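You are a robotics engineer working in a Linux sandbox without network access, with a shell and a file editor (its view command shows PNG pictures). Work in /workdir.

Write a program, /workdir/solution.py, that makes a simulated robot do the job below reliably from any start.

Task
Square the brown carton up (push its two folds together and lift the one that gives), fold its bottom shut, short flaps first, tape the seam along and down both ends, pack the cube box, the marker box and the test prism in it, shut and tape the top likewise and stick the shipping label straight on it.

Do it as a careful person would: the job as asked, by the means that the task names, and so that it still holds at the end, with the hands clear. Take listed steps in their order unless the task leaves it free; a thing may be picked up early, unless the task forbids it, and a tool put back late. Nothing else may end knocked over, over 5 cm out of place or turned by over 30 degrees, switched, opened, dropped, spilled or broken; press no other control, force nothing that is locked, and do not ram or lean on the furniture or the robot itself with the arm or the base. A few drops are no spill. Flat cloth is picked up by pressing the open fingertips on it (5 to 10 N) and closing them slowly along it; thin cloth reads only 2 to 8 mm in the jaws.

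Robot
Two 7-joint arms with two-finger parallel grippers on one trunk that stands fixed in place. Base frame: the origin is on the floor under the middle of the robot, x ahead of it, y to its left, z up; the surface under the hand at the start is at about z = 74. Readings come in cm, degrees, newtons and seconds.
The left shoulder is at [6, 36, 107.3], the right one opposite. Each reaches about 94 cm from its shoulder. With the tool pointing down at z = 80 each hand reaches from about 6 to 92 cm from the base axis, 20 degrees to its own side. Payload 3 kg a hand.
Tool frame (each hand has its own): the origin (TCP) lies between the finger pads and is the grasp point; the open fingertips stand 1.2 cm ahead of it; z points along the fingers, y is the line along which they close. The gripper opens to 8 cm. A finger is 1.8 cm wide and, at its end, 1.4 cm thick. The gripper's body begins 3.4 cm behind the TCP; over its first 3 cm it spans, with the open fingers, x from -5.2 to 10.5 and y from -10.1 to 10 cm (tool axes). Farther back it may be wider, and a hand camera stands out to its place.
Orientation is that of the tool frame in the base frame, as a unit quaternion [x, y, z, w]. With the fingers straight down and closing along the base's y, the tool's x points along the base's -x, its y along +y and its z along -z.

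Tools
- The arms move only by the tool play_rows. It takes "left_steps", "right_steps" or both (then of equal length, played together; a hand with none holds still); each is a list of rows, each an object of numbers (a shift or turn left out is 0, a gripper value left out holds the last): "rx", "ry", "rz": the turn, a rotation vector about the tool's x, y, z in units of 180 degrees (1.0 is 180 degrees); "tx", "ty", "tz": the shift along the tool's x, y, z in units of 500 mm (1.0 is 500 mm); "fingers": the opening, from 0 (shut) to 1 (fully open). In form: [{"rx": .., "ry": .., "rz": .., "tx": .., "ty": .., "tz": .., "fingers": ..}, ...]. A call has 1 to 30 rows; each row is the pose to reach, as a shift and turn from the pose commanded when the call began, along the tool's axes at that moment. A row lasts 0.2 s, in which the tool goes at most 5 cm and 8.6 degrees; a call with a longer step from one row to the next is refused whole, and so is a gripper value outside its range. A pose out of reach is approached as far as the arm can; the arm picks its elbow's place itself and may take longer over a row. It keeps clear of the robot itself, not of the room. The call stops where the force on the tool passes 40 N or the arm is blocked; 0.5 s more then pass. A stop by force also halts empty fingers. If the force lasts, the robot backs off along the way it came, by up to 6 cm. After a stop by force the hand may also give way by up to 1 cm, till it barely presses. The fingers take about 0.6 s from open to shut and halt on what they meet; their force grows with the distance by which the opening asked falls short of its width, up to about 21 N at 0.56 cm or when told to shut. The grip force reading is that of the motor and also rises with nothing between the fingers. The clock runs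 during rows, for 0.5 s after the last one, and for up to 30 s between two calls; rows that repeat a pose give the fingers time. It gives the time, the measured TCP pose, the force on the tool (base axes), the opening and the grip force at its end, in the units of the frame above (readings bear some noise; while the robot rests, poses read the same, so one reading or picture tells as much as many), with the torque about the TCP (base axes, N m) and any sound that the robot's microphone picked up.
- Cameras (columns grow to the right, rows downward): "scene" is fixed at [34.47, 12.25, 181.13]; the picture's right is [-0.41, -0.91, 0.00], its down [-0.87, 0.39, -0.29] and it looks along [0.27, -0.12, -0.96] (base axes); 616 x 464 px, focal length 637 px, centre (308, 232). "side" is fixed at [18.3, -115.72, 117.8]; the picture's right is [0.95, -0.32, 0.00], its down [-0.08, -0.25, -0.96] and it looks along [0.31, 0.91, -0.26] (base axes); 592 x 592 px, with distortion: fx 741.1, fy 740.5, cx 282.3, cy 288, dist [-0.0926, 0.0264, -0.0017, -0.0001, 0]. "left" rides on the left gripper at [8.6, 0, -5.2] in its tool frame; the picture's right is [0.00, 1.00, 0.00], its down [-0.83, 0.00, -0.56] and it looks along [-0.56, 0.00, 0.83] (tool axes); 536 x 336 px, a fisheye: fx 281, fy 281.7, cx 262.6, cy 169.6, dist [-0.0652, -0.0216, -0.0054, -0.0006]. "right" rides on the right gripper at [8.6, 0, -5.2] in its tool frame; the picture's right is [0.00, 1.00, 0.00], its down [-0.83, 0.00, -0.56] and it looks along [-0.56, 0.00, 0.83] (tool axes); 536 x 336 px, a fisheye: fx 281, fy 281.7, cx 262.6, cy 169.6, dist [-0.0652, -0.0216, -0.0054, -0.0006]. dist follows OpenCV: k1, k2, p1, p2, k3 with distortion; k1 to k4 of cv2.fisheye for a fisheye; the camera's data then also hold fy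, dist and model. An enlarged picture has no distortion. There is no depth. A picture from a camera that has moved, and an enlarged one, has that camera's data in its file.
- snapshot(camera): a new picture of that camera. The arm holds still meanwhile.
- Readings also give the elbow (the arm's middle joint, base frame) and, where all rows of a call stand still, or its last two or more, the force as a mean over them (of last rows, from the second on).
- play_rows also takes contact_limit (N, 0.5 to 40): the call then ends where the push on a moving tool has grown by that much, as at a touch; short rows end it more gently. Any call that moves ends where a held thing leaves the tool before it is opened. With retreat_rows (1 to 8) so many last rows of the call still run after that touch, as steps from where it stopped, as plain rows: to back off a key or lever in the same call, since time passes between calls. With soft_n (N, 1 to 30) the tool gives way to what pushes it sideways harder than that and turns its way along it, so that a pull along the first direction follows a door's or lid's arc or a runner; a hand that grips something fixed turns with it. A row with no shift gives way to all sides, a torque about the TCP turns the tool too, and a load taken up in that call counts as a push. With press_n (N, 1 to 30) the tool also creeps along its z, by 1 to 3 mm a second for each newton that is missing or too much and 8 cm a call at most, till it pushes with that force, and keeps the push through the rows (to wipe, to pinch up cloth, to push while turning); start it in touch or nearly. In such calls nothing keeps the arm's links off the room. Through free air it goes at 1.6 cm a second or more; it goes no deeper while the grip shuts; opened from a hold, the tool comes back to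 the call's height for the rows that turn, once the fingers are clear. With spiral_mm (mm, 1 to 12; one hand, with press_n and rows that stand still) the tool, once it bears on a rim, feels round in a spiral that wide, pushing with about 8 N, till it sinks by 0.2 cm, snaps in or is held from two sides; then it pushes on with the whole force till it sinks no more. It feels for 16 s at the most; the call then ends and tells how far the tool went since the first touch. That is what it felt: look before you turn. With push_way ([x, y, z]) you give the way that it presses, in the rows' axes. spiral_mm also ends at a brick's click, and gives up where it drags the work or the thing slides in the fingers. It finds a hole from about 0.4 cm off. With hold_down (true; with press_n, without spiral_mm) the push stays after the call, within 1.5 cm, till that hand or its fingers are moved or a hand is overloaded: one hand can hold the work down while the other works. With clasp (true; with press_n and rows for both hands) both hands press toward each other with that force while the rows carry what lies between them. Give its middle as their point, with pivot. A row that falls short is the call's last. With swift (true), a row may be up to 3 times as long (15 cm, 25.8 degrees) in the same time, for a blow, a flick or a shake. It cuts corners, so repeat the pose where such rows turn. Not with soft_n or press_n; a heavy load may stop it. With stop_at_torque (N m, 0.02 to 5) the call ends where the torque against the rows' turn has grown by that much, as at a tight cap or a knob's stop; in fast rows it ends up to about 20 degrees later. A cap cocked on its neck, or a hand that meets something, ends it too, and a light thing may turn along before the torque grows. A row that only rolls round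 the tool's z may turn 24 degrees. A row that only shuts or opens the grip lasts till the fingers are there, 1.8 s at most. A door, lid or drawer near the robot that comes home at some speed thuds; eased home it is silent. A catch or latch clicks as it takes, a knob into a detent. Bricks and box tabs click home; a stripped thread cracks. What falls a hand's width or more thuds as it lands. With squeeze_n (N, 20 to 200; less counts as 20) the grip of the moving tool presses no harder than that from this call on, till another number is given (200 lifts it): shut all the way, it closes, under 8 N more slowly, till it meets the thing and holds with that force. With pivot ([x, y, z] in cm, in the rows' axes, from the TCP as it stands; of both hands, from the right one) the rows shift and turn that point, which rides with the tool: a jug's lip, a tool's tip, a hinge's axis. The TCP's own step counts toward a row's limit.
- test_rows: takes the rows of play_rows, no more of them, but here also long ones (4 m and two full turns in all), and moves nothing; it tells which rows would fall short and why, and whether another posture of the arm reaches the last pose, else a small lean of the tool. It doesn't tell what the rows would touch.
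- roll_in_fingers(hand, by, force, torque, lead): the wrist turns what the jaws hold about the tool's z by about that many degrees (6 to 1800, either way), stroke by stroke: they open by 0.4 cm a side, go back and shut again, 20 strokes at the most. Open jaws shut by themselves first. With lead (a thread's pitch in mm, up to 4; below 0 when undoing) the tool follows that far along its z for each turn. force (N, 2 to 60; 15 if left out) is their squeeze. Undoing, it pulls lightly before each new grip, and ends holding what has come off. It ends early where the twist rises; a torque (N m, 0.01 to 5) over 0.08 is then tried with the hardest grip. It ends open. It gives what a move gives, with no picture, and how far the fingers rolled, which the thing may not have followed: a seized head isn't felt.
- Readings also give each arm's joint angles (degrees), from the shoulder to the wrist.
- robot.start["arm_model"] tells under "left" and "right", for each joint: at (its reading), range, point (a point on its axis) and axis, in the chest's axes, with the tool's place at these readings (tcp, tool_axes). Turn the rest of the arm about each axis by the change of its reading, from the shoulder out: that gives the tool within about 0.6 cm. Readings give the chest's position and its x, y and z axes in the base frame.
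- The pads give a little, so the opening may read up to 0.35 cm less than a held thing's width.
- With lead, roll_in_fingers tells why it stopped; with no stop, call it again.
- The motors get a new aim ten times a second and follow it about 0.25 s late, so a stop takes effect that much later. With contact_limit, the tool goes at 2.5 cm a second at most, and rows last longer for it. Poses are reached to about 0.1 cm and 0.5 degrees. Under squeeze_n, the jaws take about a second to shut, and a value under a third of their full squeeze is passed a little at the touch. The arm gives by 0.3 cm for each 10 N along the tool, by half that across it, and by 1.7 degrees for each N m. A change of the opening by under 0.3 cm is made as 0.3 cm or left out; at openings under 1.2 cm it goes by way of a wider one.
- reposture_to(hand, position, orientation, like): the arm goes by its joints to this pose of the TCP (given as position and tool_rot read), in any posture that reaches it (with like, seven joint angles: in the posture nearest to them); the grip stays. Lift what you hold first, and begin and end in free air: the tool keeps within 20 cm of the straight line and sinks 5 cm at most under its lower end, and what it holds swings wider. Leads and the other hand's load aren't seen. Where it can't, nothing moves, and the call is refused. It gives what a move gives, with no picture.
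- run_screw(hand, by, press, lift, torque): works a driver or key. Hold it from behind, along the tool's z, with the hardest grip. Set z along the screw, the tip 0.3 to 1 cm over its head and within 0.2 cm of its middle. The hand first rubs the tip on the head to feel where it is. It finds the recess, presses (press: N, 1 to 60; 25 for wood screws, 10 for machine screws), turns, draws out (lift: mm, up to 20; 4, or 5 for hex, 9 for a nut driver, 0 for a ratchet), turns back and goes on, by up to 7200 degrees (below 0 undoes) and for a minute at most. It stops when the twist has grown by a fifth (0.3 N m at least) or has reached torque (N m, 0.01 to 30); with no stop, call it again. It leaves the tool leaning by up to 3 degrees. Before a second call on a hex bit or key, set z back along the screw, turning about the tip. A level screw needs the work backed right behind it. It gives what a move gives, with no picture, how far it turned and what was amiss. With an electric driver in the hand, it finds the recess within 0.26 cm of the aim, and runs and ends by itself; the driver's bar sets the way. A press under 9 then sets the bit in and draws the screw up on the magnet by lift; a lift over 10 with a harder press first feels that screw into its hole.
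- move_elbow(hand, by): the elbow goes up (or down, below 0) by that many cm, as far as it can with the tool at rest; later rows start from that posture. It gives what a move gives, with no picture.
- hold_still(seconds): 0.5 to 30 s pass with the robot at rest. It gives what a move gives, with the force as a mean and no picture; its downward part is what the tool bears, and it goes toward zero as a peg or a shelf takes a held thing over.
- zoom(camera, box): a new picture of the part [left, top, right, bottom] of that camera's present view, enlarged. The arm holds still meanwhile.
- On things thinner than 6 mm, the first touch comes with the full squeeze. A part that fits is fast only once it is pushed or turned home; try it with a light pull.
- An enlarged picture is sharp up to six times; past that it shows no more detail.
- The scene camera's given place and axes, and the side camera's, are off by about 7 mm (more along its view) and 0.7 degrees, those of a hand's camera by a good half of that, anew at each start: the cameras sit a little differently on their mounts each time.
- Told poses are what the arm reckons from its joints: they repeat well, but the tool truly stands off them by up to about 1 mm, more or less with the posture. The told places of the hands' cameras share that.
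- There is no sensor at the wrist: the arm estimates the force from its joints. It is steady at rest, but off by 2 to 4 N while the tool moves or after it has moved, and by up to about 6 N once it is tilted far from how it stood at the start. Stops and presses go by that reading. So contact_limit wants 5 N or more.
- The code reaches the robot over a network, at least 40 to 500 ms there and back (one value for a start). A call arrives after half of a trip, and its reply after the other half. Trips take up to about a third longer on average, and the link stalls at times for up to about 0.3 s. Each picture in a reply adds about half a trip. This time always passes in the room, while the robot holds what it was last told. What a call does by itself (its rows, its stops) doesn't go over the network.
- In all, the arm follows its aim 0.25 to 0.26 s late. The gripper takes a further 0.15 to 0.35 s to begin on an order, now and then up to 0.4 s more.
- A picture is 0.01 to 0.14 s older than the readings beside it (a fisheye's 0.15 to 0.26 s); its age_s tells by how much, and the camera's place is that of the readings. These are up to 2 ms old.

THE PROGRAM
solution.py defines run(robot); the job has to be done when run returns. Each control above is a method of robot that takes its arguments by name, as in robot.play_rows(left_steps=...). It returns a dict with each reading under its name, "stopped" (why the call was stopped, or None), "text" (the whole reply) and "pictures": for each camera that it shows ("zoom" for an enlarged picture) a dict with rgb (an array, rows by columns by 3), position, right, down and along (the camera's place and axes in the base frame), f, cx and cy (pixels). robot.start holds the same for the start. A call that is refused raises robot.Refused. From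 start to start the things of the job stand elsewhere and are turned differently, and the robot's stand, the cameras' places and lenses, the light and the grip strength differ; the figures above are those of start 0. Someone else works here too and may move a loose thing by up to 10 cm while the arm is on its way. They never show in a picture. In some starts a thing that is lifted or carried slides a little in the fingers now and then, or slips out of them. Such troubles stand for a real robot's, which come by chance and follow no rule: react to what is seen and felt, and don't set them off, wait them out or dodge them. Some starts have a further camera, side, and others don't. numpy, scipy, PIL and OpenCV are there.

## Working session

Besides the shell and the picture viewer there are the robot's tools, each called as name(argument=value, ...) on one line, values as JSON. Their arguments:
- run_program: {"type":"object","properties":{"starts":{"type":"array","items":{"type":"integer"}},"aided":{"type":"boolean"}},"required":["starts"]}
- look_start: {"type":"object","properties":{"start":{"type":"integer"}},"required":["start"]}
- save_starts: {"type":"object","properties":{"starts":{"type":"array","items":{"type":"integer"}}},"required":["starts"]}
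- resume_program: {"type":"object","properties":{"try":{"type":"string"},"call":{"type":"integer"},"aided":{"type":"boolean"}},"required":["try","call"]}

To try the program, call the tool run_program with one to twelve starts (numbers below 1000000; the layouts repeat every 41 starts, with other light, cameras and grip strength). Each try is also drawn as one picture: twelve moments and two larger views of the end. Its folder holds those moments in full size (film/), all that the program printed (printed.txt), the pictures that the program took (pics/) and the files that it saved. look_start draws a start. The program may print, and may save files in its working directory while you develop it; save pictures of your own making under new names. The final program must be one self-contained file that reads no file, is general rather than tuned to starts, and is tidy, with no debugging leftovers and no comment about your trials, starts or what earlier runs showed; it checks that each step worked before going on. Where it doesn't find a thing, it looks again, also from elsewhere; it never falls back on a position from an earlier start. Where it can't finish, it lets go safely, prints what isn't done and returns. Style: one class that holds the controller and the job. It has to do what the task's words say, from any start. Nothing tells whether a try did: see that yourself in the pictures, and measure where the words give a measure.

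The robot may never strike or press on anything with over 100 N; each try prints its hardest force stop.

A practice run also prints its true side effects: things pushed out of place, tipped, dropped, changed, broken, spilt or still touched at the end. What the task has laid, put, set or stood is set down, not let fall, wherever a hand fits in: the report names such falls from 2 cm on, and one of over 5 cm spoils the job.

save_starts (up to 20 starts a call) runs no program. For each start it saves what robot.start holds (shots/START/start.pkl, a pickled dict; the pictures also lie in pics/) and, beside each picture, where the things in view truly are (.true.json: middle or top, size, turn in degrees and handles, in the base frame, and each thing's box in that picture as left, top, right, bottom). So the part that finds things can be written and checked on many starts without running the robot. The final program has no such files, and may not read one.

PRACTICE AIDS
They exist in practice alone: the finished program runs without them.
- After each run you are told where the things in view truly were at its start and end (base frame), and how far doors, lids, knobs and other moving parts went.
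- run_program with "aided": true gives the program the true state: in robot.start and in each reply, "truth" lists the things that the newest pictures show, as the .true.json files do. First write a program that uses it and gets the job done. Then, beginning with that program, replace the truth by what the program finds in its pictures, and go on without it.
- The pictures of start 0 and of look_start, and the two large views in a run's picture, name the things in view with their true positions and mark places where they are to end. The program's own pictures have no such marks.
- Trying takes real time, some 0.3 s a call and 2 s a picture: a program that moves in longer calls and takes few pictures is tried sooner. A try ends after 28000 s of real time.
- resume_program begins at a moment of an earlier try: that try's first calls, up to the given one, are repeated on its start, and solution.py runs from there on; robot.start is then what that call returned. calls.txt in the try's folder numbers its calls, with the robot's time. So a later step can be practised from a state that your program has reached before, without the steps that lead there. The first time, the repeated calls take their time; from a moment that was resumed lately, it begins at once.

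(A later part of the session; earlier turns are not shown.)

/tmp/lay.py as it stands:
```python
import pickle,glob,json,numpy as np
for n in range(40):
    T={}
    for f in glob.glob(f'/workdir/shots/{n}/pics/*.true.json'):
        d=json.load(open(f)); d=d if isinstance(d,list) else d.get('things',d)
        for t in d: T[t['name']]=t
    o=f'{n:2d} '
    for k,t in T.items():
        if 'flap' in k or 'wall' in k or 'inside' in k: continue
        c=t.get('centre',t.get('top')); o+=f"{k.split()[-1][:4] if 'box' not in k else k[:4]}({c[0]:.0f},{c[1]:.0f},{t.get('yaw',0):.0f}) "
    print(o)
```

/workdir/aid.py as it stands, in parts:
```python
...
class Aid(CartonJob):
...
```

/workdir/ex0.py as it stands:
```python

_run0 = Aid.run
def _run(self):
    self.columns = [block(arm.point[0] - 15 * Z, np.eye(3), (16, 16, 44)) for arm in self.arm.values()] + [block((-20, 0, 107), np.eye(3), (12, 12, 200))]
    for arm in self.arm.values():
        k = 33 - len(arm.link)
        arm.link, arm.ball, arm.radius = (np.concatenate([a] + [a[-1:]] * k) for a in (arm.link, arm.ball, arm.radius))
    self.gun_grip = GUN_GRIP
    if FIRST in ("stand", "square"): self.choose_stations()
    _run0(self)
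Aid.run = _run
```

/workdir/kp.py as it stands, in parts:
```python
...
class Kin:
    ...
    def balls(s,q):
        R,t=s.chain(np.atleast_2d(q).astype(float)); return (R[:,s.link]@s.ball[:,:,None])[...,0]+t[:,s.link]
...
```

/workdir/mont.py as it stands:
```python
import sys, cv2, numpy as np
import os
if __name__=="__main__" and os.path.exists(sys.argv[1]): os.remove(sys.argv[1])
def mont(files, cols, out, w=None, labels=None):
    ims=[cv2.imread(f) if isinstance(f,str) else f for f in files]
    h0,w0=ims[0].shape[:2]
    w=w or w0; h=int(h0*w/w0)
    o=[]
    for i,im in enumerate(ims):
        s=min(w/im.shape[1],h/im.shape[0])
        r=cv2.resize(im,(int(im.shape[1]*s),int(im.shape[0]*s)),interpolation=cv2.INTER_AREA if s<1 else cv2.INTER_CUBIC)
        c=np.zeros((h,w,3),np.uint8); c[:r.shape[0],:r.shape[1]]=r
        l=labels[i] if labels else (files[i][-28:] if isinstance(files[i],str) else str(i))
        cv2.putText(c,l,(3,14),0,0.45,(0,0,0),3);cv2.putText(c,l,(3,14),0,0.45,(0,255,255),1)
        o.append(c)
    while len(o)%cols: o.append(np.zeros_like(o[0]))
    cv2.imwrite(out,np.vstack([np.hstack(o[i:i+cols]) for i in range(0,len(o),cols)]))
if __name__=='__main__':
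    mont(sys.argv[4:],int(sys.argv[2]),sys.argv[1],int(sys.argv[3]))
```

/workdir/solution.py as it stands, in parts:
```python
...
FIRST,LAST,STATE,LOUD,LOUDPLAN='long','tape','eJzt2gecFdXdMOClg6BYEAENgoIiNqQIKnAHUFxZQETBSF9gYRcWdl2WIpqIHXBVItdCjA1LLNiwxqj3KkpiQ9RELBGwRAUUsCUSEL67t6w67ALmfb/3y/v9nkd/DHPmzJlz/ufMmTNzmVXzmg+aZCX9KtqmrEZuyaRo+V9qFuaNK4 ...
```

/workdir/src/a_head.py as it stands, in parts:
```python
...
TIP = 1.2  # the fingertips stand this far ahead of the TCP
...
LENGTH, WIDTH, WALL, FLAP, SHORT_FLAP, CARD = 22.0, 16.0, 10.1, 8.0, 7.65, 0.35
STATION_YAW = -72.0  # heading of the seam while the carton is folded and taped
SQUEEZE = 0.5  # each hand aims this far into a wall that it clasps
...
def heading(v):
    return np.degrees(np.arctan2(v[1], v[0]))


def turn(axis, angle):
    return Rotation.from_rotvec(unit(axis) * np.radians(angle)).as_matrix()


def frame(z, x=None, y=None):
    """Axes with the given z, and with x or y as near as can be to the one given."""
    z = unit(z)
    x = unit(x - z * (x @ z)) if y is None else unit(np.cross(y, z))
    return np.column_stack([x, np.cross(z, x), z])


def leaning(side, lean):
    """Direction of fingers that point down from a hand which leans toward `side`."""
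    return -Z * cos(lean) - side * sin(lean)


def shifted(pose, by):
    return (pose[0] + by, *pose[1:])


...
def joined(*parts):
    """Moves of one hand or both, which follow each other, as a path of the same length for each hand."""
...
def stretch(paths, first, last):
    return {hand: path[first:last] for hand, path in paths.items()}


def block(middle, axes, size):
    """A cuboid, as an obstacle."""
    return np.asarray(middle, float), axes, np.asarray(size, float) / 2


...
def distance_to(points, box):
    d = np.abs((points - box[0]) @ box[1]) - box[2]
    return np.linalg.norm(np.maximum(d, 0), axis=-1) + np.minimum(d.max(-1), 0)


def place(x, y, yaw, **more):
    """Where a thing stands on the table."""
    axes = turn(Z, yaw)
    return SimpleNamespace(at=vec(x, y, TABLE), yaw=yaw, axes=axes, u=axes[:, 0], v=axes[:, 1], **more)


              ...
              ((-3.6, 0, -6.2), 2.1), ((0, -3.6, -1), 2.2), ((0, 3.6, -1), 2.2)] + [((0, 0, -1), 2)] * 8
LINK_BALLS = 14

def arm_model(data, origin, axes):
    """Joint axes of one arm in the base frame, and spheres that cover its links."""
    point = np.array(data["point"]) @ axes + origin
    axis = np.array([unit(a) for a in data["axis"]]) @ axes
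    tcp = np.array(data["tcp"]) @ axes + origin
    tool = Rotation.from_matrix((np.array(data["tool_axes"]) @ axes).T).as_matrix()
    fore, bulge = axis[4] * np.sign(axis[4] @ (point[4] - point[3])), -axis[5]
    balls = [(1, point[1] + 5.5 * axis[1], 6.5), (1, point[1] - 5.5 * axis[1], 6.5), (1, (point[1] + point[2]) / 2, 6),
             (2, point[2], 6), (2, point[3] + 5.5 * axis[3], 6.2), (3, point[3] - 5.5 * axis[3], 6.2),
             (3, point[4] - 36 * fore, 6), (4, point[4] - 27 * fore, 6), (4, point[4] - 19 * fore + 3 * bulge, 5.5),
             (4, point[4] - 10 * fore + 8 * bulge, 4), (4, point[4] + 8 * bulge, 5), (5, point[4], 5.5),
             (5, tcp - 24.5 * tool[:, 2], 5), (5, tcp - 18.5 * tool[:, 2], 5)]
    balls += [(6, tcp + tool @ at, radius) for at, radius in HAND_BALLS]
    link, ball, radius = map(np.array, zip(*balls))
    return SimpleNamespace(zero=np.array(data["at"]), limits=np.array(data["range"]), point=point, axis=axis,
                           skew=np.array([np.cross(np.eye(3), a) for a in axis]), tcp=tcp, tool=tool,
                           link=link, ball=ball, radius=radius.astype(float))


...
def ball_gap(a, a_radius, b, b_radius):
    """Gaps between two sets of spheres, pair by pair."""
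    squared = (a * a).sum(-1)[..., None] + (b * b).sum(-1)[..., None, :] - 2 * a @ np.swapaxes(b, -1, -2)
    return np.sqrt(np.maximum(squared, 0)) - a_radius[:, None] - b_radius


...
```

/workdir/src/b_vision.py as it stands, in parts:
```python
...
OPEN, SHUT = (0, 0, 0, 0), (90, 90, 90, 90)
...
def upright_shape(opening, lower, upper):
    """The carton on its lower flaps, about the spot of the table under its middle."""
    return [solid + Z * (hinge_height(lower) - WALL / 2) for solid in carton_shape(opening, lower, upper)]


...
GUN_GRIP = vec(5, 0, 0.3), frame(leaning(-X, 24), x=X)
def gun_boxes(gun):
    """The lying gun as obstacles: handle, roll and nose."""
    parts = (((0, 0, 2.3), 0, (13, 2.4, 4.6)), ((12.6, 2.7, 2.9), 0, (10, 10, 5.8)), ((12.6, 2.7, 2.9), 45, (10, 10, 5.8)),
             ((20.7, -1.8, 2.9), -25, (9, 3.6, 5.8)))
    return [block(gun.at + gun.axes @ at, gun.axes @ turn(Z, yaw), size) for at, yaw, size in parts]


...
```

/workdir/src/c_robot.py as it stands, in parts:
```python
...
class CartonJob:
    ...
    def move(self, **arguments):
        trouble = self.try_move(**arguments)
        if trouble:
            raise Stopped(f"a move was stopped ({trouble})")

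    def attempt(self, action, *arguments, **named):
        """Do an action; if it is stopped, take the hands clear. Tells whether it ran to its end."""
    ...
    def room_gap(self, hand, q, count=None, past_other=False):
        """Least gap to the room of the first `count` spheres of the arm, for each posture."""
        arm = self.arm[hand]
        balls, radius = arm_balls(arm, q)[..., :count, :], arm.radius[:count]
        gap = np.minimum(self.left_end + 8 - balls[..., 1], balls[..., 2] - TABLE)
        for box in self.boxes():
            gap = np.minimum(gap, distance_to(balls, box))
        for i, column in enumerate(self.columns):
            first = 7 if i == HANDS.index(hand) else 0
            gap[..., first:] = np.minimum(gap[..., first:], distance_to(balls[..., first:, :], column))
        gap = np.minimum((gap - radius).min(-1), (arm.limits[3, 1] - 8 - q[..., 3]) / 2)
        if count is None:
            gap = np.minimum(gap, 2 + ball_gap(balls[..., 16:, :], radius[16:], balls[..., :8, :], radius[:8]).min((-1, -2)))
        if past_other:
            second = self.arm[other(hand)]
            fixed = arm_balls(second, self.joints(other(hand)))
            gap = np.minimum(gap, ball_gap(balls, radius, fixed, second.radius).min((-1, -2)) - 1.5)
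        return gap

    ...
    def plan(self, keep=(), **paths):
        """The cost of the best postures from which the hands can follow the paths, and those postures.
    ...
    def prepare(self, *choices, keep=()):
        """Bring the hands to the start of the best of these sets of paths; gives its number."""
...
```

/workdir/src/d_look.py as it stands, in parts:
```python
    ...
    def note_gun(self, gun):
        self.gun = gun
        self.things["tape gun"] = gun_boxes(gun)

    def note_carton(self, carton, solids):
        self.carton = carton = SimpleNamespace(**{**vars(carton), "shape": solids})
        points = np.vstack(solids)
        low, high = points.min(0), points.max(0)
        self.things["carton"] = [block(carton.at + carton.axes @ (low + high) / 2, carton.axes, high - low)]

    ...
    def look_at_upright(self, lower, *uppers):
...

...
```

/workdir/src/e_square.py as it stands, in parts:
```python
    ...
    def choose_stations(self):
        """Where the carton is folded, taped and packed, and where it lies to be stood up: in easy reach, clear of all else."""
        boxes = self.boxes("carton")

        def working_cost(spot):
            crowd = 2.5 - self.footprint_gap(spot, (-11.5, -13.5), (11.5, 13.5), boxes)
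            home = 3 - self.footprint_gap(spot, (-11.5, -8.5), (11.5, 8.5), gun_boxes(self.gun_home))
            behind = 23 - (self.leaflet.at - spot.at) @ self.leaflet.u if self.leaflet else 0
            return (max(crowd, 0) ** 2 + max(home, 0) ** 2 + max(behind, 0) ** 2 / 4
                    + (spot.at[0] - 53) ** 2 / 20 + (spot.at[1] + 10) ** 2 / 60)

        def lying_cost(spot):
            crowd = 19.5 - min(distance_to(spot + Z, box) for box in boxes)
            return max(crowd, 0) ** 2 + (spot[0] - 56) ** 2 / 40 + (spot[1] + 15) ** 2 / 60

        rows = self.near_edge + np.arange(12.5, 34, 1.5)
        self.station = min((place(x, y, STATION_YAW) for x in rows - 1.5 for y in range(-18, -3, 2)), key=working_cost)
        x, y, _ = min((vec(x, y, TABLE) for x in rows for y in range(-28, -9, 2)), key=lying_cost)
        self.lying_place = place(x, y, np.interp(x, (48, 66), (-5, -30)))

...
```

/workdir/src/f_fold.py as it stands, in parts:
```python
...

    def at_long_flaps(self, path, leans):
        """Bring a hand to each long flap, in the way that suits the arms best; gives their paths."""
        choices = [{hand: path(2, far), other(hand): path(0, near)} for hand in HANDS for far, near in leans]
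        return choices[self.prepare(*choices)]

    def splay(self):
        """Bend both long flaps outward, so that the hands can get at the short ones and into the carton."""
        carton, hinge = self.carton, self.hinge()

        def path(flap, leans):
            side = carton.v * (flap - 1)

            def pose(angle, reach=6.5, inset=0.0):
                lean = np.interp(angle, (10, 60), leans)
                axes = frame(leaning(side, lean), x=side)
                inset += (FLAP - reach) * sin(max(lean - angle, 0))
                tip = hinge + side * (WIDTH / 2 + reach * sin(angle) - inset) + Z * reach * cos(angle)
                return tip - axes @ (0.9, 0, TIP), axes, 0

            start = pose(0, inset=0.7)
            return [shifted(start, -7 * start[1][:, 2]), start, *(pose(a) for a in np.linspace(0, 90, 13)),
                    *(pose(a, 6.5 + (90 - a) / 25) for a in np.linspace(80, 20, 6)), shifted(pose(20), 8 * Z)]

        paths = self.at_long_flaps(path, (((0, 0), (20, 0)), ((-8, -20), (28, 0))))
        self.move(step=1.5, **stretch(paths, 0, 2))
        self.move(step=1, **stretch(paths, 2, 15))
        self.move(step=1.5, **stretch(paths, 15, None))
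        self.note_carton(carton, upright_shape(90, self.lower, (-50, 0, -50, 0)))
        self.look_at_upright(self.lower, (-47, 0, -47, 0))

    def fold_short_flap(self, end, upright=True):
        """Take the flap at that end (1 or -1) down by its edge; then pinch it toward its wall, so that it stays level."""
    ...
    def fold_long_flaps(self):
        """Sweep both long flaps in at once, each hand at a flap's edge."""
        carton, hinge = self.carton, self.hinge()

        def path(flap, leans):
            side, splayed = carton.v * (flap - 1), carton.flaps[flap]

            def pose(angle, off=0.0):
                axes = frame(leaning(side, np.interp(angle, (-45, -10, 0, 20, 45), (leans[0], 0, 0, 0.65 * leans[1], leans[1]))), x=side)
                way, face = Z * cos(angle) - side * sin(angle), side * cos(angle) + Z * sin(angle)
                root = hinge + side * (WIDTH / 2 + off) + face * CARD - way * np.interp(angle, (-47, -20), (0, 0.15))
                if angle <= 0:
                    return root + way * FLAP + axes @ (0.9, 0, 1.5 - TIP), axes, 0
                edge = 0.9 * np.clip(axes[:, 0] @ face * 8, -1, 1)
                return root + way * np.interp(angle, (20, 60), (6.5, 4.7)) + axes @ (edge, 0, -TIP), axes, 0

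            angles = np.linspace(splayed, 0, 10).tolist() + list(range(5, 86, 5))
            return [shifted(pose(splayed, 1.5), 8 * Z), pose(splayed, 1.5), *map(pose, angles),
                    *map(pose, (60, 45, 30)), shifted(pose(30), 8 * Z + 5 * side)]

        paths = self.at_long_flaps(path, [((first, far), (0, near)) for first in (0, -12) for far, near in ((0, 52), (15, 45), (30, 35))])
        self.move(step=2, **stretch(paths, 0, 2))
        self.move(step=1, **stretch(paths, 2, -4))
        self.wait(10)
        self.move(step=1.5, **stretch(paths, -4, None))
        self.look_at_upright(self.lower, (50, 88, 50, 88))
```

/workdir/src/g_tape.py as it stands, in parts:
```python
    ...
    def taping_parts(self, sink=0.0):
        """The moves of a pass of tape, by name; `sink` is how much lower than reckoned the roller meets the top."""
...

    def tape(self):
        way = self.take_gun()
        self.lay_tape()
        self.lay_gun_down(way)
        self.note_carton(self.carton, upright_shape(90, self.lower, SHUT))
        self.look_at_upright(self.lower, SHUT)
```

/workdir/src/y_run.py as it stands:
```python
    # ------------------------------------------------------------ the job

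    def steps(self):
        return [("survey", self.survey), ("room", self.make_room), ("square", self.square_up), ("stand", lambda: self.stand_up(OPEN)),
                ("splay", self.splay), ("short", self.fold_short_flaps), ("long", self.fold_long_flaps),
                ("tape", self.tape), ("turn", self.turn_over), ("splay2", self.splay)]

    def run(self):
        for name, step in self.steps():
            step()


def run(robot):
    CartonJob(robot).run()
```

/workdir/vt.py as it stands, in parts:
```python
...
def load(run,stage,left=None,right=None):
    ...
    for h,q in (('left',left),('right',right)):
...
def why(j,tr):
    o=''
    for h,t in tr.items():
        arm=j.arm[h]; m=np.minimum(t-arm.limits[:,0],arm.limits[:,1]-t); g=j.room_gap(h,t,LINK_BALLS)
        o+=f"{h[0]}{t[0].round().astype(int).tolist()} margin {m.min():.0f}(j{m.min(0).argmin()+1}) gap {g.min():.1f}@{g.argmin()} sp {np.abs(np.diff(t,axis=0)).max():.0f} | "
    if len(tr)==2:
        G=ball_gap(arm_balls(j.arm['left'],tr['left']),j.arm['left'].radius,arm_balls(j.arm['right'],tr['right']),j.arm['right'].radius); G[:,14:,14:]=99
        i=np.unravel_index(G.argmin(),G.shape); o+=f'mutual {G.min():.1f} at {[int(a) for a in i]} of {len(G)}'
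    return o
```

```bash
cd /workdir; python - <<'E'
s=open('src/a_head.py').read()
s=s.replace("LINK_BALLS = 14","LINK_BALLS = 17")
s=s.replace('''    balls += [(6, tcp''','''    balls += [(3, point[3] + share * (point[4] - point[3]), 6.5) for share in (0.35, 0.55, 0.75)]
    balls += [(6, tcp''')
open('src/a_head.py','w').write(s)
s=open('src/c_robot.py').read()
s=s.replace('''            gap = np.minimum(gap, 2 + ball_gap(balls[..., 16:, :], radius[16:], balls[..., :8, :], radius[:8]).min((-1, -2)))''','''            own = ball_gap(balls[..., LINK_BALLS + 2:, :], radius[LINK_BALLS + 2:], balls[..., :8, :], radius[:8])
            gap = np.minimum(gap, 2 + own.min((-1, -2)))''')
open('src/c_robot.py','w').write(s)
open('ex0.py','w').write('''
_run0 = Aid.run
def _run(self):
    self.columns = [block(arm.point[0] - 15 * Z, np.eye(3), (16, 16, 44)) for arm in self.arm.values()] + [block((-20, 0, 107), np.eye(3), (12, 12, 200))]
    for arm in self.arm.values():
        if len(arm.link) < 36:
            k = 33 - len(arm.link)
            arm.link, arm.ball, arm.radius = (np.concatenate([a] + [a[-1:]] * k) for a in (arm.link, arm.ball, arm.radius))
            arm.link, arm.radius = np.insert(arm.link, 14, [3] * 3), np.insert(arm.radius, 14, [6.5] * 3)
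            arm.ball = np.insert(arm.ball, 14, [arm.point[3] + s * (arm.point[4] - arm.point[3]) for s in (.35, .55, .75)], axis=0)
    self.gun_grip = GUN_GRIP
    if FIRST in ("stand", "square"): self.choose_stations()
    _run0(self)
Aid.run = _run
''')
s=open('vt.py').read().replace("G[:,14:,14:]","G[:,17:,17:]"); open('vt.py','w').write(s)
E
cat > /tmp/q.py <<'E'
import sys; sys.path.insert(0,'/workdir')
import vt
from vt import *
j=load('044_start0','short',[34,-31,-2,139,3,64,-26],[16,-44,-12,147,-2,71,-51])
j.things={}; j.gun_grip=GUN_GRIP
class Done(Exception): pass
def prep(*choices,keep=()):
    P=[j.plan(keep,**p) for p in choices]; b=np.argmin([c for c,_ in P])
    print('   ',[round(min(c,999)) for c,_ in P],why(j,P[b][1]),flush=True); raise Done
j.prepare=prep; j.look_at_gun=lambda: j.gun
for lower in (OPEN,SHUT):
  for x,y in ((52,-10),(58,-10),(64,-10)):
    j.lower=lower; j.note_carton(place(x,y,-72,flaps=(-47,88,-47,88)),upright_shape(90,lower,(-47,0,-47,0))); j.note_gun(place(x-5,-65,0))
    print(lower,x,y)
    for f in (j.splay,j.fold_long_flaps,j.take_gun):
        try: f()
        except Done: pass
E
OMP_NUM_THREADS=1 python /tmp/q.py
```

```text
(0, 0, 0, 0) 52 -10
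    [16, 14, 73, 85] l[5, 28, 47, 91, -29, 68, -104] margin 60(j2) gap 5.0@15 sp 4 | r[-23, -53, 58, 155, 59, 42, -25] margin 18(j4) gap 4.4@23 sp 8 | mutual 1.6 at [2, 10, 13] of 24
    [29, 23, 21, 31, 26, 24, 111, 110, 109, 93, 91, 91] l[5, 47, 49, 65, -34, 82, -114] margin 42(j4) gap 6.0@29 sp 12 | r[102, -62, -58, 148, -49, 81, 57] margin 18(j4) gap 5.0@35 sp 15 | mutual 0.8 at [12, 10, 13] of 36
    [97, 89, 267, 107, 47, 267] l[15, 4, 26, 120, 1, 52, -32] margin 29(j7) gap 4.6@115 sp 13 | r[-121, 80, 84, 134, -93, 55, -165] margin 0(j2) gap 5.6@107 sp 19 | mutual 2.2 at [75, 13, 22] of 121
(0, 0, 0, 0) 58 -10
    [21, 20, 68, 56] l[9, 37, 42, 77, -32, 73, -108] margin 51(j2) gap 4.7@15 sp 4 | r[19, -20, 10, 151, -5, 21, 15] margin 22(j4) gap 6.8@21 sp 7 | mutual 0.7 at [2, 10, 13] of 24
    [999, 999, 999, 36, 75, 538, 82, 81, 137, 88, 87, 137] l[15, 51, 37, 53, -39, 77, -117] margin 46(j2) gap 8.1@29 sp 10 | r[109, -63, -65, 139, -54, 84, 55] margin 20(j4) gap 2.7@29 sp 12 | mutual -0.5 at [12, 10, 13] of 37
    [57, 24, 288, 26, 26, 269] l[30, 11, 6, 110, 2, 55, -37] margin 30(j7) gap 4.6@96 sp 12 | r[-109, 79, 82, 124, -92, 54, -164] margin 3(j2) gap 9.4@104 sp 18 | mutual 1.2 at [104, 16, 26] of 118
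(0, 0, 0, 0) 64 -10
    [807, 27, 84, 76] l[13, 50, 46, 56, -42, 82, -112] margin 36(j4) gap 4.4@15 sp 4 | r[17, -11, 9, 142, -6, 21, 12] margin 31(j4) gap 7.4@15 sp 7 | mutual 0.0 at [2, 10, 13] of 24
    [999, 999, 999, 999, 999, 999, 999, 999, 999, 78, 384, 999] l[72, 23, -25, 93, 11, 67, 62] margin 23(j7) gap 2.7@29 sp 8 | r[-8, 61, 66, 56, -58, 78, -156] margin 35(j2) gap 8.1@29 sp 11 | mutual -3.5 at [12, 13, 16] of 37
    [159, 130, 395, 577, 860, 397] l[2, 24, 36, 98, -12, 59, -31] margin 27(j2) gap 4.6@104 sp 10 | r[-100, 86, 85, 114, -95, 61, -164] margin 0(j2) gap 9.4@5 sp 17 | mutual 1.6 at [104, 15, 25] of 118
(90, 90, 90, 90) 52 -10
    [14, 10, 54, 33] l[5, 33, 45, 96, -35, 60, -100] margin 53(j2) gap 5.2@15 sp 4 | r[94, -43, -66, 156, -82, 42, 72] margin 17(j4) gap 4.5@21 sp 12 | mutual 2.5 at [2, 10, 13] of 24
    [36, 29, 23, 37, 29, 23, 83, 82, 81, 85, 83, 83] l[6, 48, 42, 72, -32, 71, -114] margin 40(j2) gap 6.0@29 sp 7 | r[107, -66, -70, 153, -62, 77, 63] margin 15(j4) gap 3.3@35 sp 14 | mutual 0.8 at [12, 10, 13] of 36
    [86, 70, 399, 144, 46, 391] l[37, 10, 3, 125, 3, 41, -34] margin 22(j7) gap 4.6@105 sp 14 | r[-121, 80, 84, 134, -93, 55, -165] margin 0(j2) gap 4.7@60 sp 14 | mutual 2.2 at [75, 13, 22] of 121
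(90, 90, 90, 90) 58 -10
    [21, 16, 68, 57] l[9, 40, 40, 83, -35, 64, -105] margin 45(j2) gap 4.8@15 sp 3 | r[42, -10, -18, 153, -35, 10, 39] margin 19(j4) gap 5.7@21 sp 16 | mutual 1.3 at [2, 10, 13] of 24
    [30, 27, 344, 29, 26, 344, 76, 86, 104, 66, 65, 91] l[9, 56, 43, 61, -47, 71, -111] margin 36(j2) gap 7.7@29 sp 12 | r[113, -69, -76, 144, -66, 82, 59] margin 20(j4) gap 3.5@29 sp 10 | mutual 0.3 at [12, 10, 13] of 37
    [200, 108, 436, 84, 25, 435] l[24, 17, 13, 114, -1, 45, -35] margin 39(j2) gap 4.6@113 sp 12 | r[-109, 79, 82, 124, -92, 54, -164] margin 0(j2) gap 4.8@60 sp 14 | mutual 2.2 at [75, 13, 22] of 121
(90, 90, 90, 90) 64 -10
    [278, 24, 81, 53] l[11, 52, 44, 65, -42, 73, -109] margin 32(j2) gap 4.5@15 sp 3 | r[17, -2, 7, 145, -16, 9, 21] margin 29(j4) gap 7.4@15 sp 9 | mutual 0.4 at [2, 10, 13] of 24
    [999, 999, 999, 999, 999, 999, 167, 167, 999, 79, 100, 962] l[69, 27, -22, 98, 11, 57, 61] margin 22(j7) gap 2.7@29 sp 8 | r[-9, 61, 58, 64, -55, 67, -154] margin 33(j2) gap 8.1@29 sp 8 | mutual -3.6 at [12, 12, 16] of 37
    [38, 25, 522, 999, 999, 525] l[15, 26, 20, 102, -7, 49, -34] margin 25(j2) gap 4.6@97 sp 10 | r[-99, 78, 81, 114, -89, 53, -164] margin 6(j2) gap 5.8@57 sp 27 | mutual 1.6 at [104, 16, 26] of 118
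```

```bash
cd /workdir; cat lay.py | head -30; python - <<'E'
import json,glob,numpy as np
for n in range(40):
    T={}
    for f in glob.glob(f'/workdir/shots/{n}/pics/*.true.json'):
        for t in json.load(open(f))['things']: T[t['name']]=t
    g=lambda k:(T[k]['centre'][:2],round(T[k]['yaw'])) if k in T else None
    print(n,'C',g('brown carton'),'G',g('red tape gun'),'L',g('leaflet'))
E
```

```text
import json,glob,numpy as np
from lib import *
def truth(s):
    T={}
    for f in sorted(glob.glob(f'shots/{s}/pics/*.true.json')):
        d=json.load(open(f))
        for t in (d if isinstance(d,list) else d['things']): T[t['name'].replace('brown carton ','')]=t
    if 'brown carton' not in T:
        w=T.get('right wall') or T.get('back wall') or T.get('left wall'); v=-A(w['axis']); u=np.cross(v,Z)
        off={'right':11,'back':27,'left':5}[w['name'].split()[2]]
        T['brown carton']=dict(centre=list(A(w['pivot'])-u*off),yaw=float(np.degrees(np.arctan2(u[1],u[0]))))
    return T
def rect(t):
    c=A(t['centre'][:2]); a,b=t['size'][:2]; R=rot(Z,t['yaw'])[:2,:2]
    return A([c+R@A([i*a/2,j*b/2]) for i,j in((1,1),(-1,1),(-1,-1),(1,-1))])
if __name__=='__main__':
    import cv2
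    ims=[]
    for s in range(40):
        T=truth(s); im=np.full((270,390,3),255,np.uint8); f=lambda P:np.int32([[195-p[1]*2.8,270-(p[0]-22)*2.8] for p in P])
        c=T['brown carton']; C=A(c['centre'][:2]); R=rot(Z,c['yaw'])[:2,:2]
        cv2.fillPoly(im,[f([C+R@A(p) for p in((-11,-13.1),(27,-13.1),(27,13.1),(-11,13.1))])],(90,140,190))
        cv2.polylines(im,[f([C+R@A(p) for p in((5,-13.1),(5,-5))])],0,(0,0,0))
        for n,t in T.items():
            if 'size' in t and 'centre' in t and n!='brown carton':
                col={'cube box':(160,160,160),'marker box':(200,80,0),'test prism':(0,200,255),'shipping label':(0,0,0),'red tape gun':(0,0,255)}.get(n,(0,160,0))
                cv2.polylines(im,[f(rect(t))],1,col,2)
        for x in(40,60,80,100): cv2.line(im,tuple(f([(x,70)])[0]),tuple(f([(x,66)])[0]),(0,0,0))
        cv2.line(im,tuple(f([(22,0)])[0]),tuple(f([(28,0)])[0]),(0,0,0))
        cv2.putText(im,str(s),(5,20),0,.7,(0,0,0),2); cv2.rectangle(im,(0,0),(389,269),(200,200,200)); ims.append(im)
0 C ([59.2, -11.2], -86) G None L None
1 C ([64.1, -9.6], -77) G ([74.6, -46.8], 24) L None
2 C ([50.3, -9.2], -108) G None L None
3 C ([63.9, -3.4], -103) G None L None
4 C ([57.4, -10.2], -95) G ([59.5, -43.4], -18) L None
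5 C ([57.9, -16.7], -106) G None L None
6 C ([61.9, -7.9], -78) G None L None
7 C ([71.6, -15.6], -69) G None L None
8 C ([65.5, -2.5], -79) G None L None
9 C ([58.7, -5.8], -72) G None L None
10 C ([66.0, -8.2], -106) G None L None
11 C ([61.9, -13.4], -105) G None L ([86.2, -11.7], -97)
12 C ([67.5, 3.0], -90) G None L None
13 C ([65.9, -8.1], -89) G None L None
14 C ([62.6, -5.8], -97) G None L None
15 C ([57.6, -7.8], -90) G None L None
16 C ([62.8, -3.2], -100) G None L None
17 C ([72.9, -4.3], -95) G None L None
18 C ([59.9, -7.2], -84) G None L None
19 C None G None L None
20 C ([57.5, -2.0], -90) G None L None
21 C ([57.5, 3.0], -90) G None L None
22 C ([67.5, -6.6], -76) G ([67.1, -49.1], 3) L None
23 C ([55.9, -9.0], -4) G None L None
24 C ([52.5, -7.0], -90) G None L None
25 C None G None L None
26 C ([54.2, -5.0], -71) G None L None
27 C ([67.6, -6.3], -67) G None L None
28 C ([49.1, -13.5], -57) G ([57.4, -52.0], -6) L None
29 C ([62.5, -7.0], -90) G None L None
30 C None G ([69.5, -46.9], -21) L None
31 C None G None L None
32 C ([65.8, -11.7], -83) G None L None
33 C ([56.7, -7.6], -109) G None L None
34 C ([50.2, -4.2], -89) G None L None
35 C ([64.0, 2.5], -94) G ([65.0, -40.6], 24) L None
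36 C ([69.1, 3.2], -81) G ([64.9, -38.3], 5) L None
37 C ([54.4, -1.4], -16) G ([62.8, -45.8], 29) L None
38 C ([60.5, 2.0], -83) G None L None
39 C ([50.7, -6.7], -37) G ([55.2, -46.8], 9) L ([88.3, -24.6], -102)
```

```bash
cd /workdir; cat > /tmp/q.py <<'E'
import sys; sys.path.insert(0,'/workdir')
import vt
from vt import *
j=load('044_start0','short',[34,-31,-2,139,3,64,-26],[16,-44,-12,147,-2,71,-51])
j.things={}; j.gun_grip=GUN_GRIP
lower=(OPEN,SHUT)[int(sys.argv[1])]
for x in (52,58,64):
  for yaw in (-60,-72,-84):
   for y in (-4,-14):
    j.lower=lower; j.note_carton(place(x,y,yaw,flaps=(-47,88,-47,88)),upright_shape(90,lower,SHUT))
    P=joined(*j.taping_parts().values())
    c,t=j.plan(**P); cr,tr=j.plan(right=P['right'])
    print(x,y,yaw,'%4.0f %4.0f'%(min(c,999),min(cr,999)),why(j,t),flush=True)
E
(OMP_NUM_THREADS=1 python /tmp/q.py 0 > /tmp/o0 &  OMP_NUM_THREADS=1 python /tmp/q.py 1 > /tmp/o1; wait); cat /tmp/o0 /tmp/o1 | sed 's/margin/m/g; s/, /,/g'
```

```text
52 -4 -60   14    5 l[-4,-6,40,130,7,50,-28] m 20(j7) gap 11.6@44 sp 15 | r[90,-32,-82,123,-128,-4,91] m 12(j7) gap 4.3@63 sp 16 | mutual 2.2 at [27,13,22] of 73
52 -14 -60   62   54 l[45,6,0,117,2,52,-16] m 21(j7) gap 11.8@72 sp 16 | r[-96,33,94,119,-137,-15,94] m 0(j6) gap 9.1@52 sp 8 | mutual 2.2 at [27,13,22] of 73
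52 -4 -72   31   22 l[17,-3,18,128,5,51,-40] m 19(j7) gap 11.7@39 sp 13 | r[73,-39,-64,138,-120,13,88] m 4(j7) gap 1.0@59 sp 16 | mutual 1.7 at [58,16,26] of 73
52 -14 -72   12    3 l[40,8,3,115,3,53,-30] m 25(j7) gap 11.7@72 sp 13 | r[63,-40,-69,137,-118,1,77] m 14(j7) gap 8.1@48 sp 13 | mutual 2.2 at [27,13,22] of 73
52 -4 -84   83   58 l[-3,0,37,124,5,52,-53] m 35(j7) gap 6.3@46 sp 11 | r[-116,46,130,149,-114,31,91] m 0(j5) gap 6.4@19 sp 21 | mutual 0.1 at [59,16,26] of 73
52 -14 -84   18    8 l[-8,16,53,112,-11,55,-35] m 25(j2) gap 4.0@46 sp 9 | r[57,-56,-59,150,-114,24,75] m 7(j7) gap 5.6@23 sp 18 | mutual 2.0 at [59,15,25] of 73
58 -4 -60   23   15 l[35,4,-2,120,3,52,-28] m 20(j7) gap 11.7@72 sp 14 | r[-76,59,95,121,-106,18,49] m 4(j2) gap 7.3@59 sp 21 | mutual 2.2 at [27,13,22] of 73
58 -14 -60   62   53 l[38,14,4,107,1,55,-19] m 30(j7) gap 11.7@42 sp 14 | r[-49,-9,49,125,99,31,-107] m 13(j2) gap -3.0@65 sp 10 | mutual 2.2 at [27,13,22] of 73
58 -4 -72   21    9 l[-2,7,34,117,-1,53,-39] m 41(j7) gap 4.3@46 sp 12 | r[-88,49,103,130,-118,22,75] m 8(j2) gap 6.4@59 sp 11 | mutual 1.6 at [59,16,26] of 73
58 -14 -72   17    9 l[21,16,21,104,-4,56,-30] m 44(j7) gap 10.1@46 sp 11 | r[-101,30,98,122,-132,-5,97] m 8(j7) gap 9.6@63 sp 12 | mutual 2.2 at [27,13,22] of 73
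58 -4 -84   57   14 l[5,9,26,114,0,55,-53] m 36(j7) gap 8.4@46 sp 11 | r[-97,52,115,141,-118,39,85] m 3(j5) gap 9.6@20 sp 12 | mutual -1.9 at [58,15,25] of 73
58 -14 -84   77   13 l[-7,27,52,100,-20,60,-33] m 19(j2) gap 6.3@40 sp 12 | r[62,-38,-64,137,-121,13,89] m 3(j7) gap 10.4@23 sp 15 | mutual -1.1 at [59,15,25] of 73
64 -4 -60   26   18 l[21,12,10,109,0,55,-29] m 33(j7) gap 9.6@44 sp 13 | r[-108,-14,116,111,104,25,-102] m 2(j6) gap 2.5@65 sp 9 | mutual 2.2 at [27,13,22] of 73
64 -14 -60   45   37 l[37,22,1,95,2,59,-23] m 39(j7) gap 11.7@40 sp 12 | r[78,29,-88,115,108,49,-100] m 10(j2) gap -1.5@63 sp 12 | mutual 2.2 at [27,13,22] of 73
64 -4 -72   26    6 l[-1,17,32,106,-7,57,-39] m 34(j2) gap 4.0@46 sp 10 | r[-76,40,90,117,-116,13,78] m 12(j2) gap 12.2@59 sp 9 | mutual 0.5 at [59,15,25] of 73
64 -14 -72   21   12 l[6,28,36,91,-16,62,-26] m 24(j2) gap 7.4@41 sp 12 | r[-83,32,81,114,-113,-4,77] m 5(j6) gap 13.6@27 sp 15 | mutual 2.2 at [27,13,22] of 73
64 -4 -84  717   11 l[-101,-32,117,99,36,67,-78] m 0(j1) gap 11.9@47 sp 23 | r[-86,49,105,130,-120,36,84] m 5(j2) gap 12.5@8 sp 10 | mutual -8.4 at [72,8,22] of 73
64 -14 -84  999    7 l[74,38,-53,85,36,70,-68] m 0(j2) gap 5.6@72 sp 41 | r[-101,37,102,127,-120,14,86] m 11(j7) gap 12.4@23 sp 12 | mutual -8.1 at [59,14,17] of 73
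52 -4 -60   14    5 l[11,3,26,135,1,38,-24] m 26(j7) gap 4.2@44 sp 16 | r[-82,54,92,131,-134,13,79] m 13(j2) gap 6.0@59 sp 11 | mutual 2.2 at [27,13,22] of 73
52 -14 -60   27   19 l[36,13,10,121,-1,42,-14] m 37(j7) gap 6.9@71 sp 16 | r[90,-45,-89,122,-164,-6,113] m 0(j5) gap 6.9@63 sp 12 | mutual 2.2 at [27,13,22] of 73
52 -4 -72   35   27 l[25,4,11,132,3,40,-39] m 20(j7) gap 9.9@44 sp 14 | r[-93,56,102,143,-136,28,87] m 1(j2) gap 1.0@59 sp 11 | mutual 2.2 at [27,13,22] of 73
52 -14 -72   15    7 l[41,14,3,119,3,43,-31] m 28(j7) gap 11.7@38 sp 14 | r[-105,60,99,142,-132,17,74] m 11(j2) gap 5.6@48 sp 13 | mutual 2.2 at [27,13,22] of 73
52 -4 -84  420  405 l[14,7,20,129,2,41,-52] m 29(j7) gap 7.6@46 sp 12 | r[-95,74,108,157,-133,56,83] m 0(j2) gap 4.1@20 sp 9 | mutual 1.1 at [27,10,22] of 73
52 -14 -84   52   43 l[1,21,43,116,-15,46,-32] m 18(j2) gap 4.2@41 sp 9 | r[-119,53,112,152,-136,25,93] m 0(j5) gap 4.2@25 sp 19 | mutual 2.2 at [27,13,22] of 73
58 -4 -60   16    8 l[35,10,-2,125,4,41,-29] m 19(j7) gap 10.7@72 sp 15 | r[-68,42,80,114,-146,2,101] m 9(j7) gap 7.3@59 sp 12 | mutual 2.2 at [27,13,22] of 73
58 -14 -60   72   63 l[39,19,3,111,1,45,-19] m 40(j7) gap 8.5@71 sp 14 | r[-95,-47,83,132,125,64,-105] m 4(j2) gap -3.1@68 sp 11 | mutual 2.2 at [27,13,22] of 73
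58 -4 -72   23   15 l[23,12,9,122,2,43,-42] m 30(j7) gap 8.0@46 sp 12 | r[-83,48,94,131,-138,22,93] m 3(j2) gap 6.4@59 sp 10 | mutual 2.2 at [27,13,22] of 73
58 -14 -72   14    5 l[39,21,0,109,3,46,-35] m 35(j7) gap 11.7@38 sp 12 | r[-94,63,93,132,-129,19,68] m 13(j2) gap 7.2@13 sp 15 | mutual 2.2 at [27,13,22] of 73
58 -4 -84  302  270 l[11,15,20,118,-1,45,-53] m 33(j2) gap 7.4@46 sp 11 | r[-89,65,104,145,-134,49,86] m 0(j2) gap 9.0@3 sp 9 | mutual -0.5 at [59,16,26] of 73
58 -14 -84   44   16 l[22,24,18,105,-5,49,-43] m 25(j2) gap 11.7@35 sp 11 | r[-105,53,103,142,-136,27,91] m 2(j2) gap 8.6@25 sp 11 | mutual -0.2 at [59,16,26] of 73
64 -4 -60   30   21 l[26,18,4,113,2,45,-31] m 35(j7) gap 6.7@45 sp 13 | r[-101,-34,103,116,123,42,-106] m 2(j6) gap 1.5@63 sp 10 | mutual 2.2 at [27,13,22] of 73
64 -14 -60   57   48 l[37,27,1,99,2,49,-23] m 37(j2) gap 10.0@70 sp 12 | r[73,49,-88,120,126,63,-102] m 0(j2) gap -1.5@61 sp 9 | mutual 2.2 at [27,13,22] of 73
64 -4 -72   29   13 l[7,21,23,110,-7,47,-39] m 28(j2) gap 3.9@46 sp 10 | r[-71,47,84,119,-136,18,91] m 4(j2) gap 9.8@13 sp 9 | mutual 1.1 at [59,16,26] of 73
64 -14 -72   15    6 l[13,31,27,96,-14,52,-28] m 19(j2) gap 7.9@41 sp 10 | r[-79,44,80,115,-141,4,94] m 12(j6) gap 9.5@13 sp 10 | mutual 2.2 at [27,13,22] of 73
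64 -4 -84  694  205 l[65,29,-42,104,29,54,-75] m 0(j4) gap 11.7@71 sp 33 | r[-80,63,98,134,-135,46,86] m 0(j2) gap 11.9@12 sp 10 | mutual -9.6 at [69,5,12] of 73
64 -14 -84  999   19 l[-93,-86,82,86,91,97,-84] m 0(j2) gap 11.8@47 sp 87 | r[-93,54,95,132,-135,27,87] m 0(j2) gap 9.7@12 sp 9 | mutual -9.0 at [58,6,12] of 73
```

```bash
cd /workdir; python - <<'E'
s=open('src/f_fold.py').read()
a=s.index('    def at_long_flaps'); b=s.index('    def splay(self)')
s=s[:a]+'''    def at_long_flaps(self, path, leans):
        """Bring a hand to each long flap, with the leans that suit the arms best; gives their paths."""
        choices = [{"left": path(2, left), "right": path(0, right)} for left, right in leans]
        return choices[self.prepare(*choices)]

'''+s[b:]
s=s.replace("(((0, 0), (20, 0)), ((-8, -20), (28, 0)))","(((0, 0), (20, 0)), ((0, -15), (20, 0)))")
s=s.replace("[((first, far), (0, near)) for first in (0, -12) for far, near in ((0, 52), (15, 45), (30, 35))]","(((0, 30), (0, 35)), ((0, 15), (0, 45)), ((-10, 5), (0, 50)))")
s+='''
    def swivel(self, yaw):
        """Turn the standing carton on the spot, between the open fingers of both hands at its end walls."""
        carton, hinge = self.carton, self.hinge()

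        def path(end):
            def pose(turned, off):
                out = end * turn(Z, turned)[:, 0]
                axes = frame(leaning(out, 22), x=out)
                return hinge - 2 * Z + out * (LENGTH / 2 + CARD + off) - axes @ (-0.9, 0, TIP), axes, 8

            return [shifted(pose(carton.yaw, 4), 9 * Z), pose(carton.yaw, 1.5), *(pose(a, -0.15) for a in np.linspace(carton.yaw, yaw, 9)),
                    pose(yaw, 1.5), shifted(pose(yaw, 4), 9 * Z)]

        paths = {"left": path(-1), "right": path(1)}
        self.prepare(paths)
        self.move(step=2, **stretch(paths, 0, 2))
        self.move(step=0.6, **stretch(paths, 2, -1))
        self.note_carton(place(*carton.at[:2], yaw), carton.shape)
        self.move(step=2, **stretch(paths, -1, None))
'''
open('src/f_fold.py','w').write(s)
E
cat > /tmp/q.py <<'E'
import sys; sys.path.insert(0,'/workdir')
import vt
from vt import *
j=load('044_start0','short',[34,-31,-2,139,3,64,-26],[16,-44,-12,147,-2,71,-51])
j.things={}; j.gun_grip=GUN_GRIP
class Done(Exception): pass
def prep(*choices,keep=()):
    P=[j.plan(keep,**p) for p in choices]; print([round(min(c,999)) for c,_ in P],end=' '); raise Done
j.prepare=prep; j.look_at_gun=lambda: j.gun
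lower=(OPEN,SHUT)[int(sys.argv[1])]
for x in (53,59,66):
  for yaw in (-25,-35,-45):
    j.lower=lower; j.note_carton(place(x,-13,yaw,flaps=(-47,88,-47,88)),upright_shape(90,lower,(-47,0,-47,0)))
    print(x,yaw,end=': ')
    for f in (j.splay,lambda:j.fold_short_flap(1),lambda:j.fold_short_flap(-1),j.fold_long_flaps,lambda:j.swivel(-71)):
        try: f()
        except Done: pass
    print(flush=True)
E
(OMP_NUM_THREADS=1 python /tmp/q.py 0 > /tmp/o0 &  OMP_NUM_THREADS=1 python /tmp/q.py 1 > /tmp/o1; wait); cat /tmp/o0 /tmp/o1
```

```text
53 -25: [1, 1] [1] [1] [1, 1, 2] [2] 
53 -35: [1, 1] [1] [1] [2, 2, 4] [2] 
53 -45: [2, 2] [1] [1] [3, 4, 6] [1] 
59 -25: [1, 1] [1] [1] [2, 1, 3] [2] 
59 -35: [1, 1] [1] [1] [2, 2, 3] [2] 
59 -45: [2, 2] [1] [1] [3, 3, 4] [2] 
66 -25: [2, 2] [1] [1] [1, 2, 3] [999] 
66 -35: [2, 2] [1] [1] [3, 2, 4] [999] 
66 -45: [999, 999] [1] [1] [999, 999, 999] [2] 
53 -25: [1, 1] [1] [1] [2, 2, 3] [2] 
53 -35: [2, 2] [1] [1] [2, 3, 5] [2] 
53 -45: [2, 2] [1] [1] [4, 8, 7] [2] 
59 -25: [1, 1] [1] [1] [2, 2, 3] [2] 
59 -35: [1, 1] [1] [1] [2, 3, 4] [2] 
59 -45: [2, 2] [1] [1] [3, 3, 4] [2] 
66 -25: [2, 2] [1] [1] [2, 2, 3] [999] 
66 -35: [2, 2] [1] [1] [2, 3, 4] [999] 
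66 -45: [2, 2] [1] [1] [999, 999, 5] [2] 
```

```bash
cd /workdir; python - <<'E'
s=open('src/a_head.py').read()
s=s.replace("STATION_YAW = -72.0  # heading of the seam while the carton is folded and taped","STATION_YAW = -40.0  # heading of the seam while the carton is folded and packed")
open('src/a_head.py','w').write(s)
s=open('src/e_square.py').read()
a=s.index('        def working_cost'); b=s.index('        def lying_cost')
s=s[:a]+'''        def working_cost(spot):
            x, y, _ = spot.at
            crowd = 16.5 - min(distance_to(spot.at + Z, box) for box in boxes)
            home = 16 - min(distance_to(spot.at + Z, box) for box in gun_boxes(self.gun_home))
            behind = 23 - (self.leaflet.at - spot.at) @ self.leaflet.u if self.leaflet else 0
            return (max(crowd, 0) ** 2 + max(home, 0) ** 2 + max(behind, 0) ** 2 / 4 + max(self.near_edge + 14 - x, 0) ** 2 / 4
                    + (x - 54) ** 2 / 60 + ((x - 54) / 7) ** 4 + (y + 13) ** 2 / 30)

'''+s[b:]
s=s.replace("for x in rows - 1.5 for y in range(-18, -3, 2))","for x in rows - 2 for y in range(-19, -4, 2))")
open('src/e_square.py','w').write(s)
s=open('src/g_tape.py').read()
s=s.replace('''    def tape(self):
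        way''','''    def face_gun_arm(self):
        """Turn the seam across the right arm's reach, which is the only way that the arm can follow it."""
        for _ in range(3):
            yaw = heading(self.carton.at - self.arm["right"].point[1]) - 96
            if abs(yaw - self.carton.yaw) < 4:
                return
            self.attempt(self.swivel, yaw)
            self.look_at_upright(self.lower, (50, 88, 50, 88))

    def tape(self):
        way''')
open('src/g_tape.py','w').write(s)
s=open('src/y_run.py').read()
s=s.replace('''("tape", self.tape)''','''("swivel", self.face_gun_arm), ("tape", self.tape)''')
open('src/y_run.py','w').write(s)
E
./mk first=stand last=tape from=041_start0:square ex0.py plans
```

```text
resume 041_start0 call 42
```

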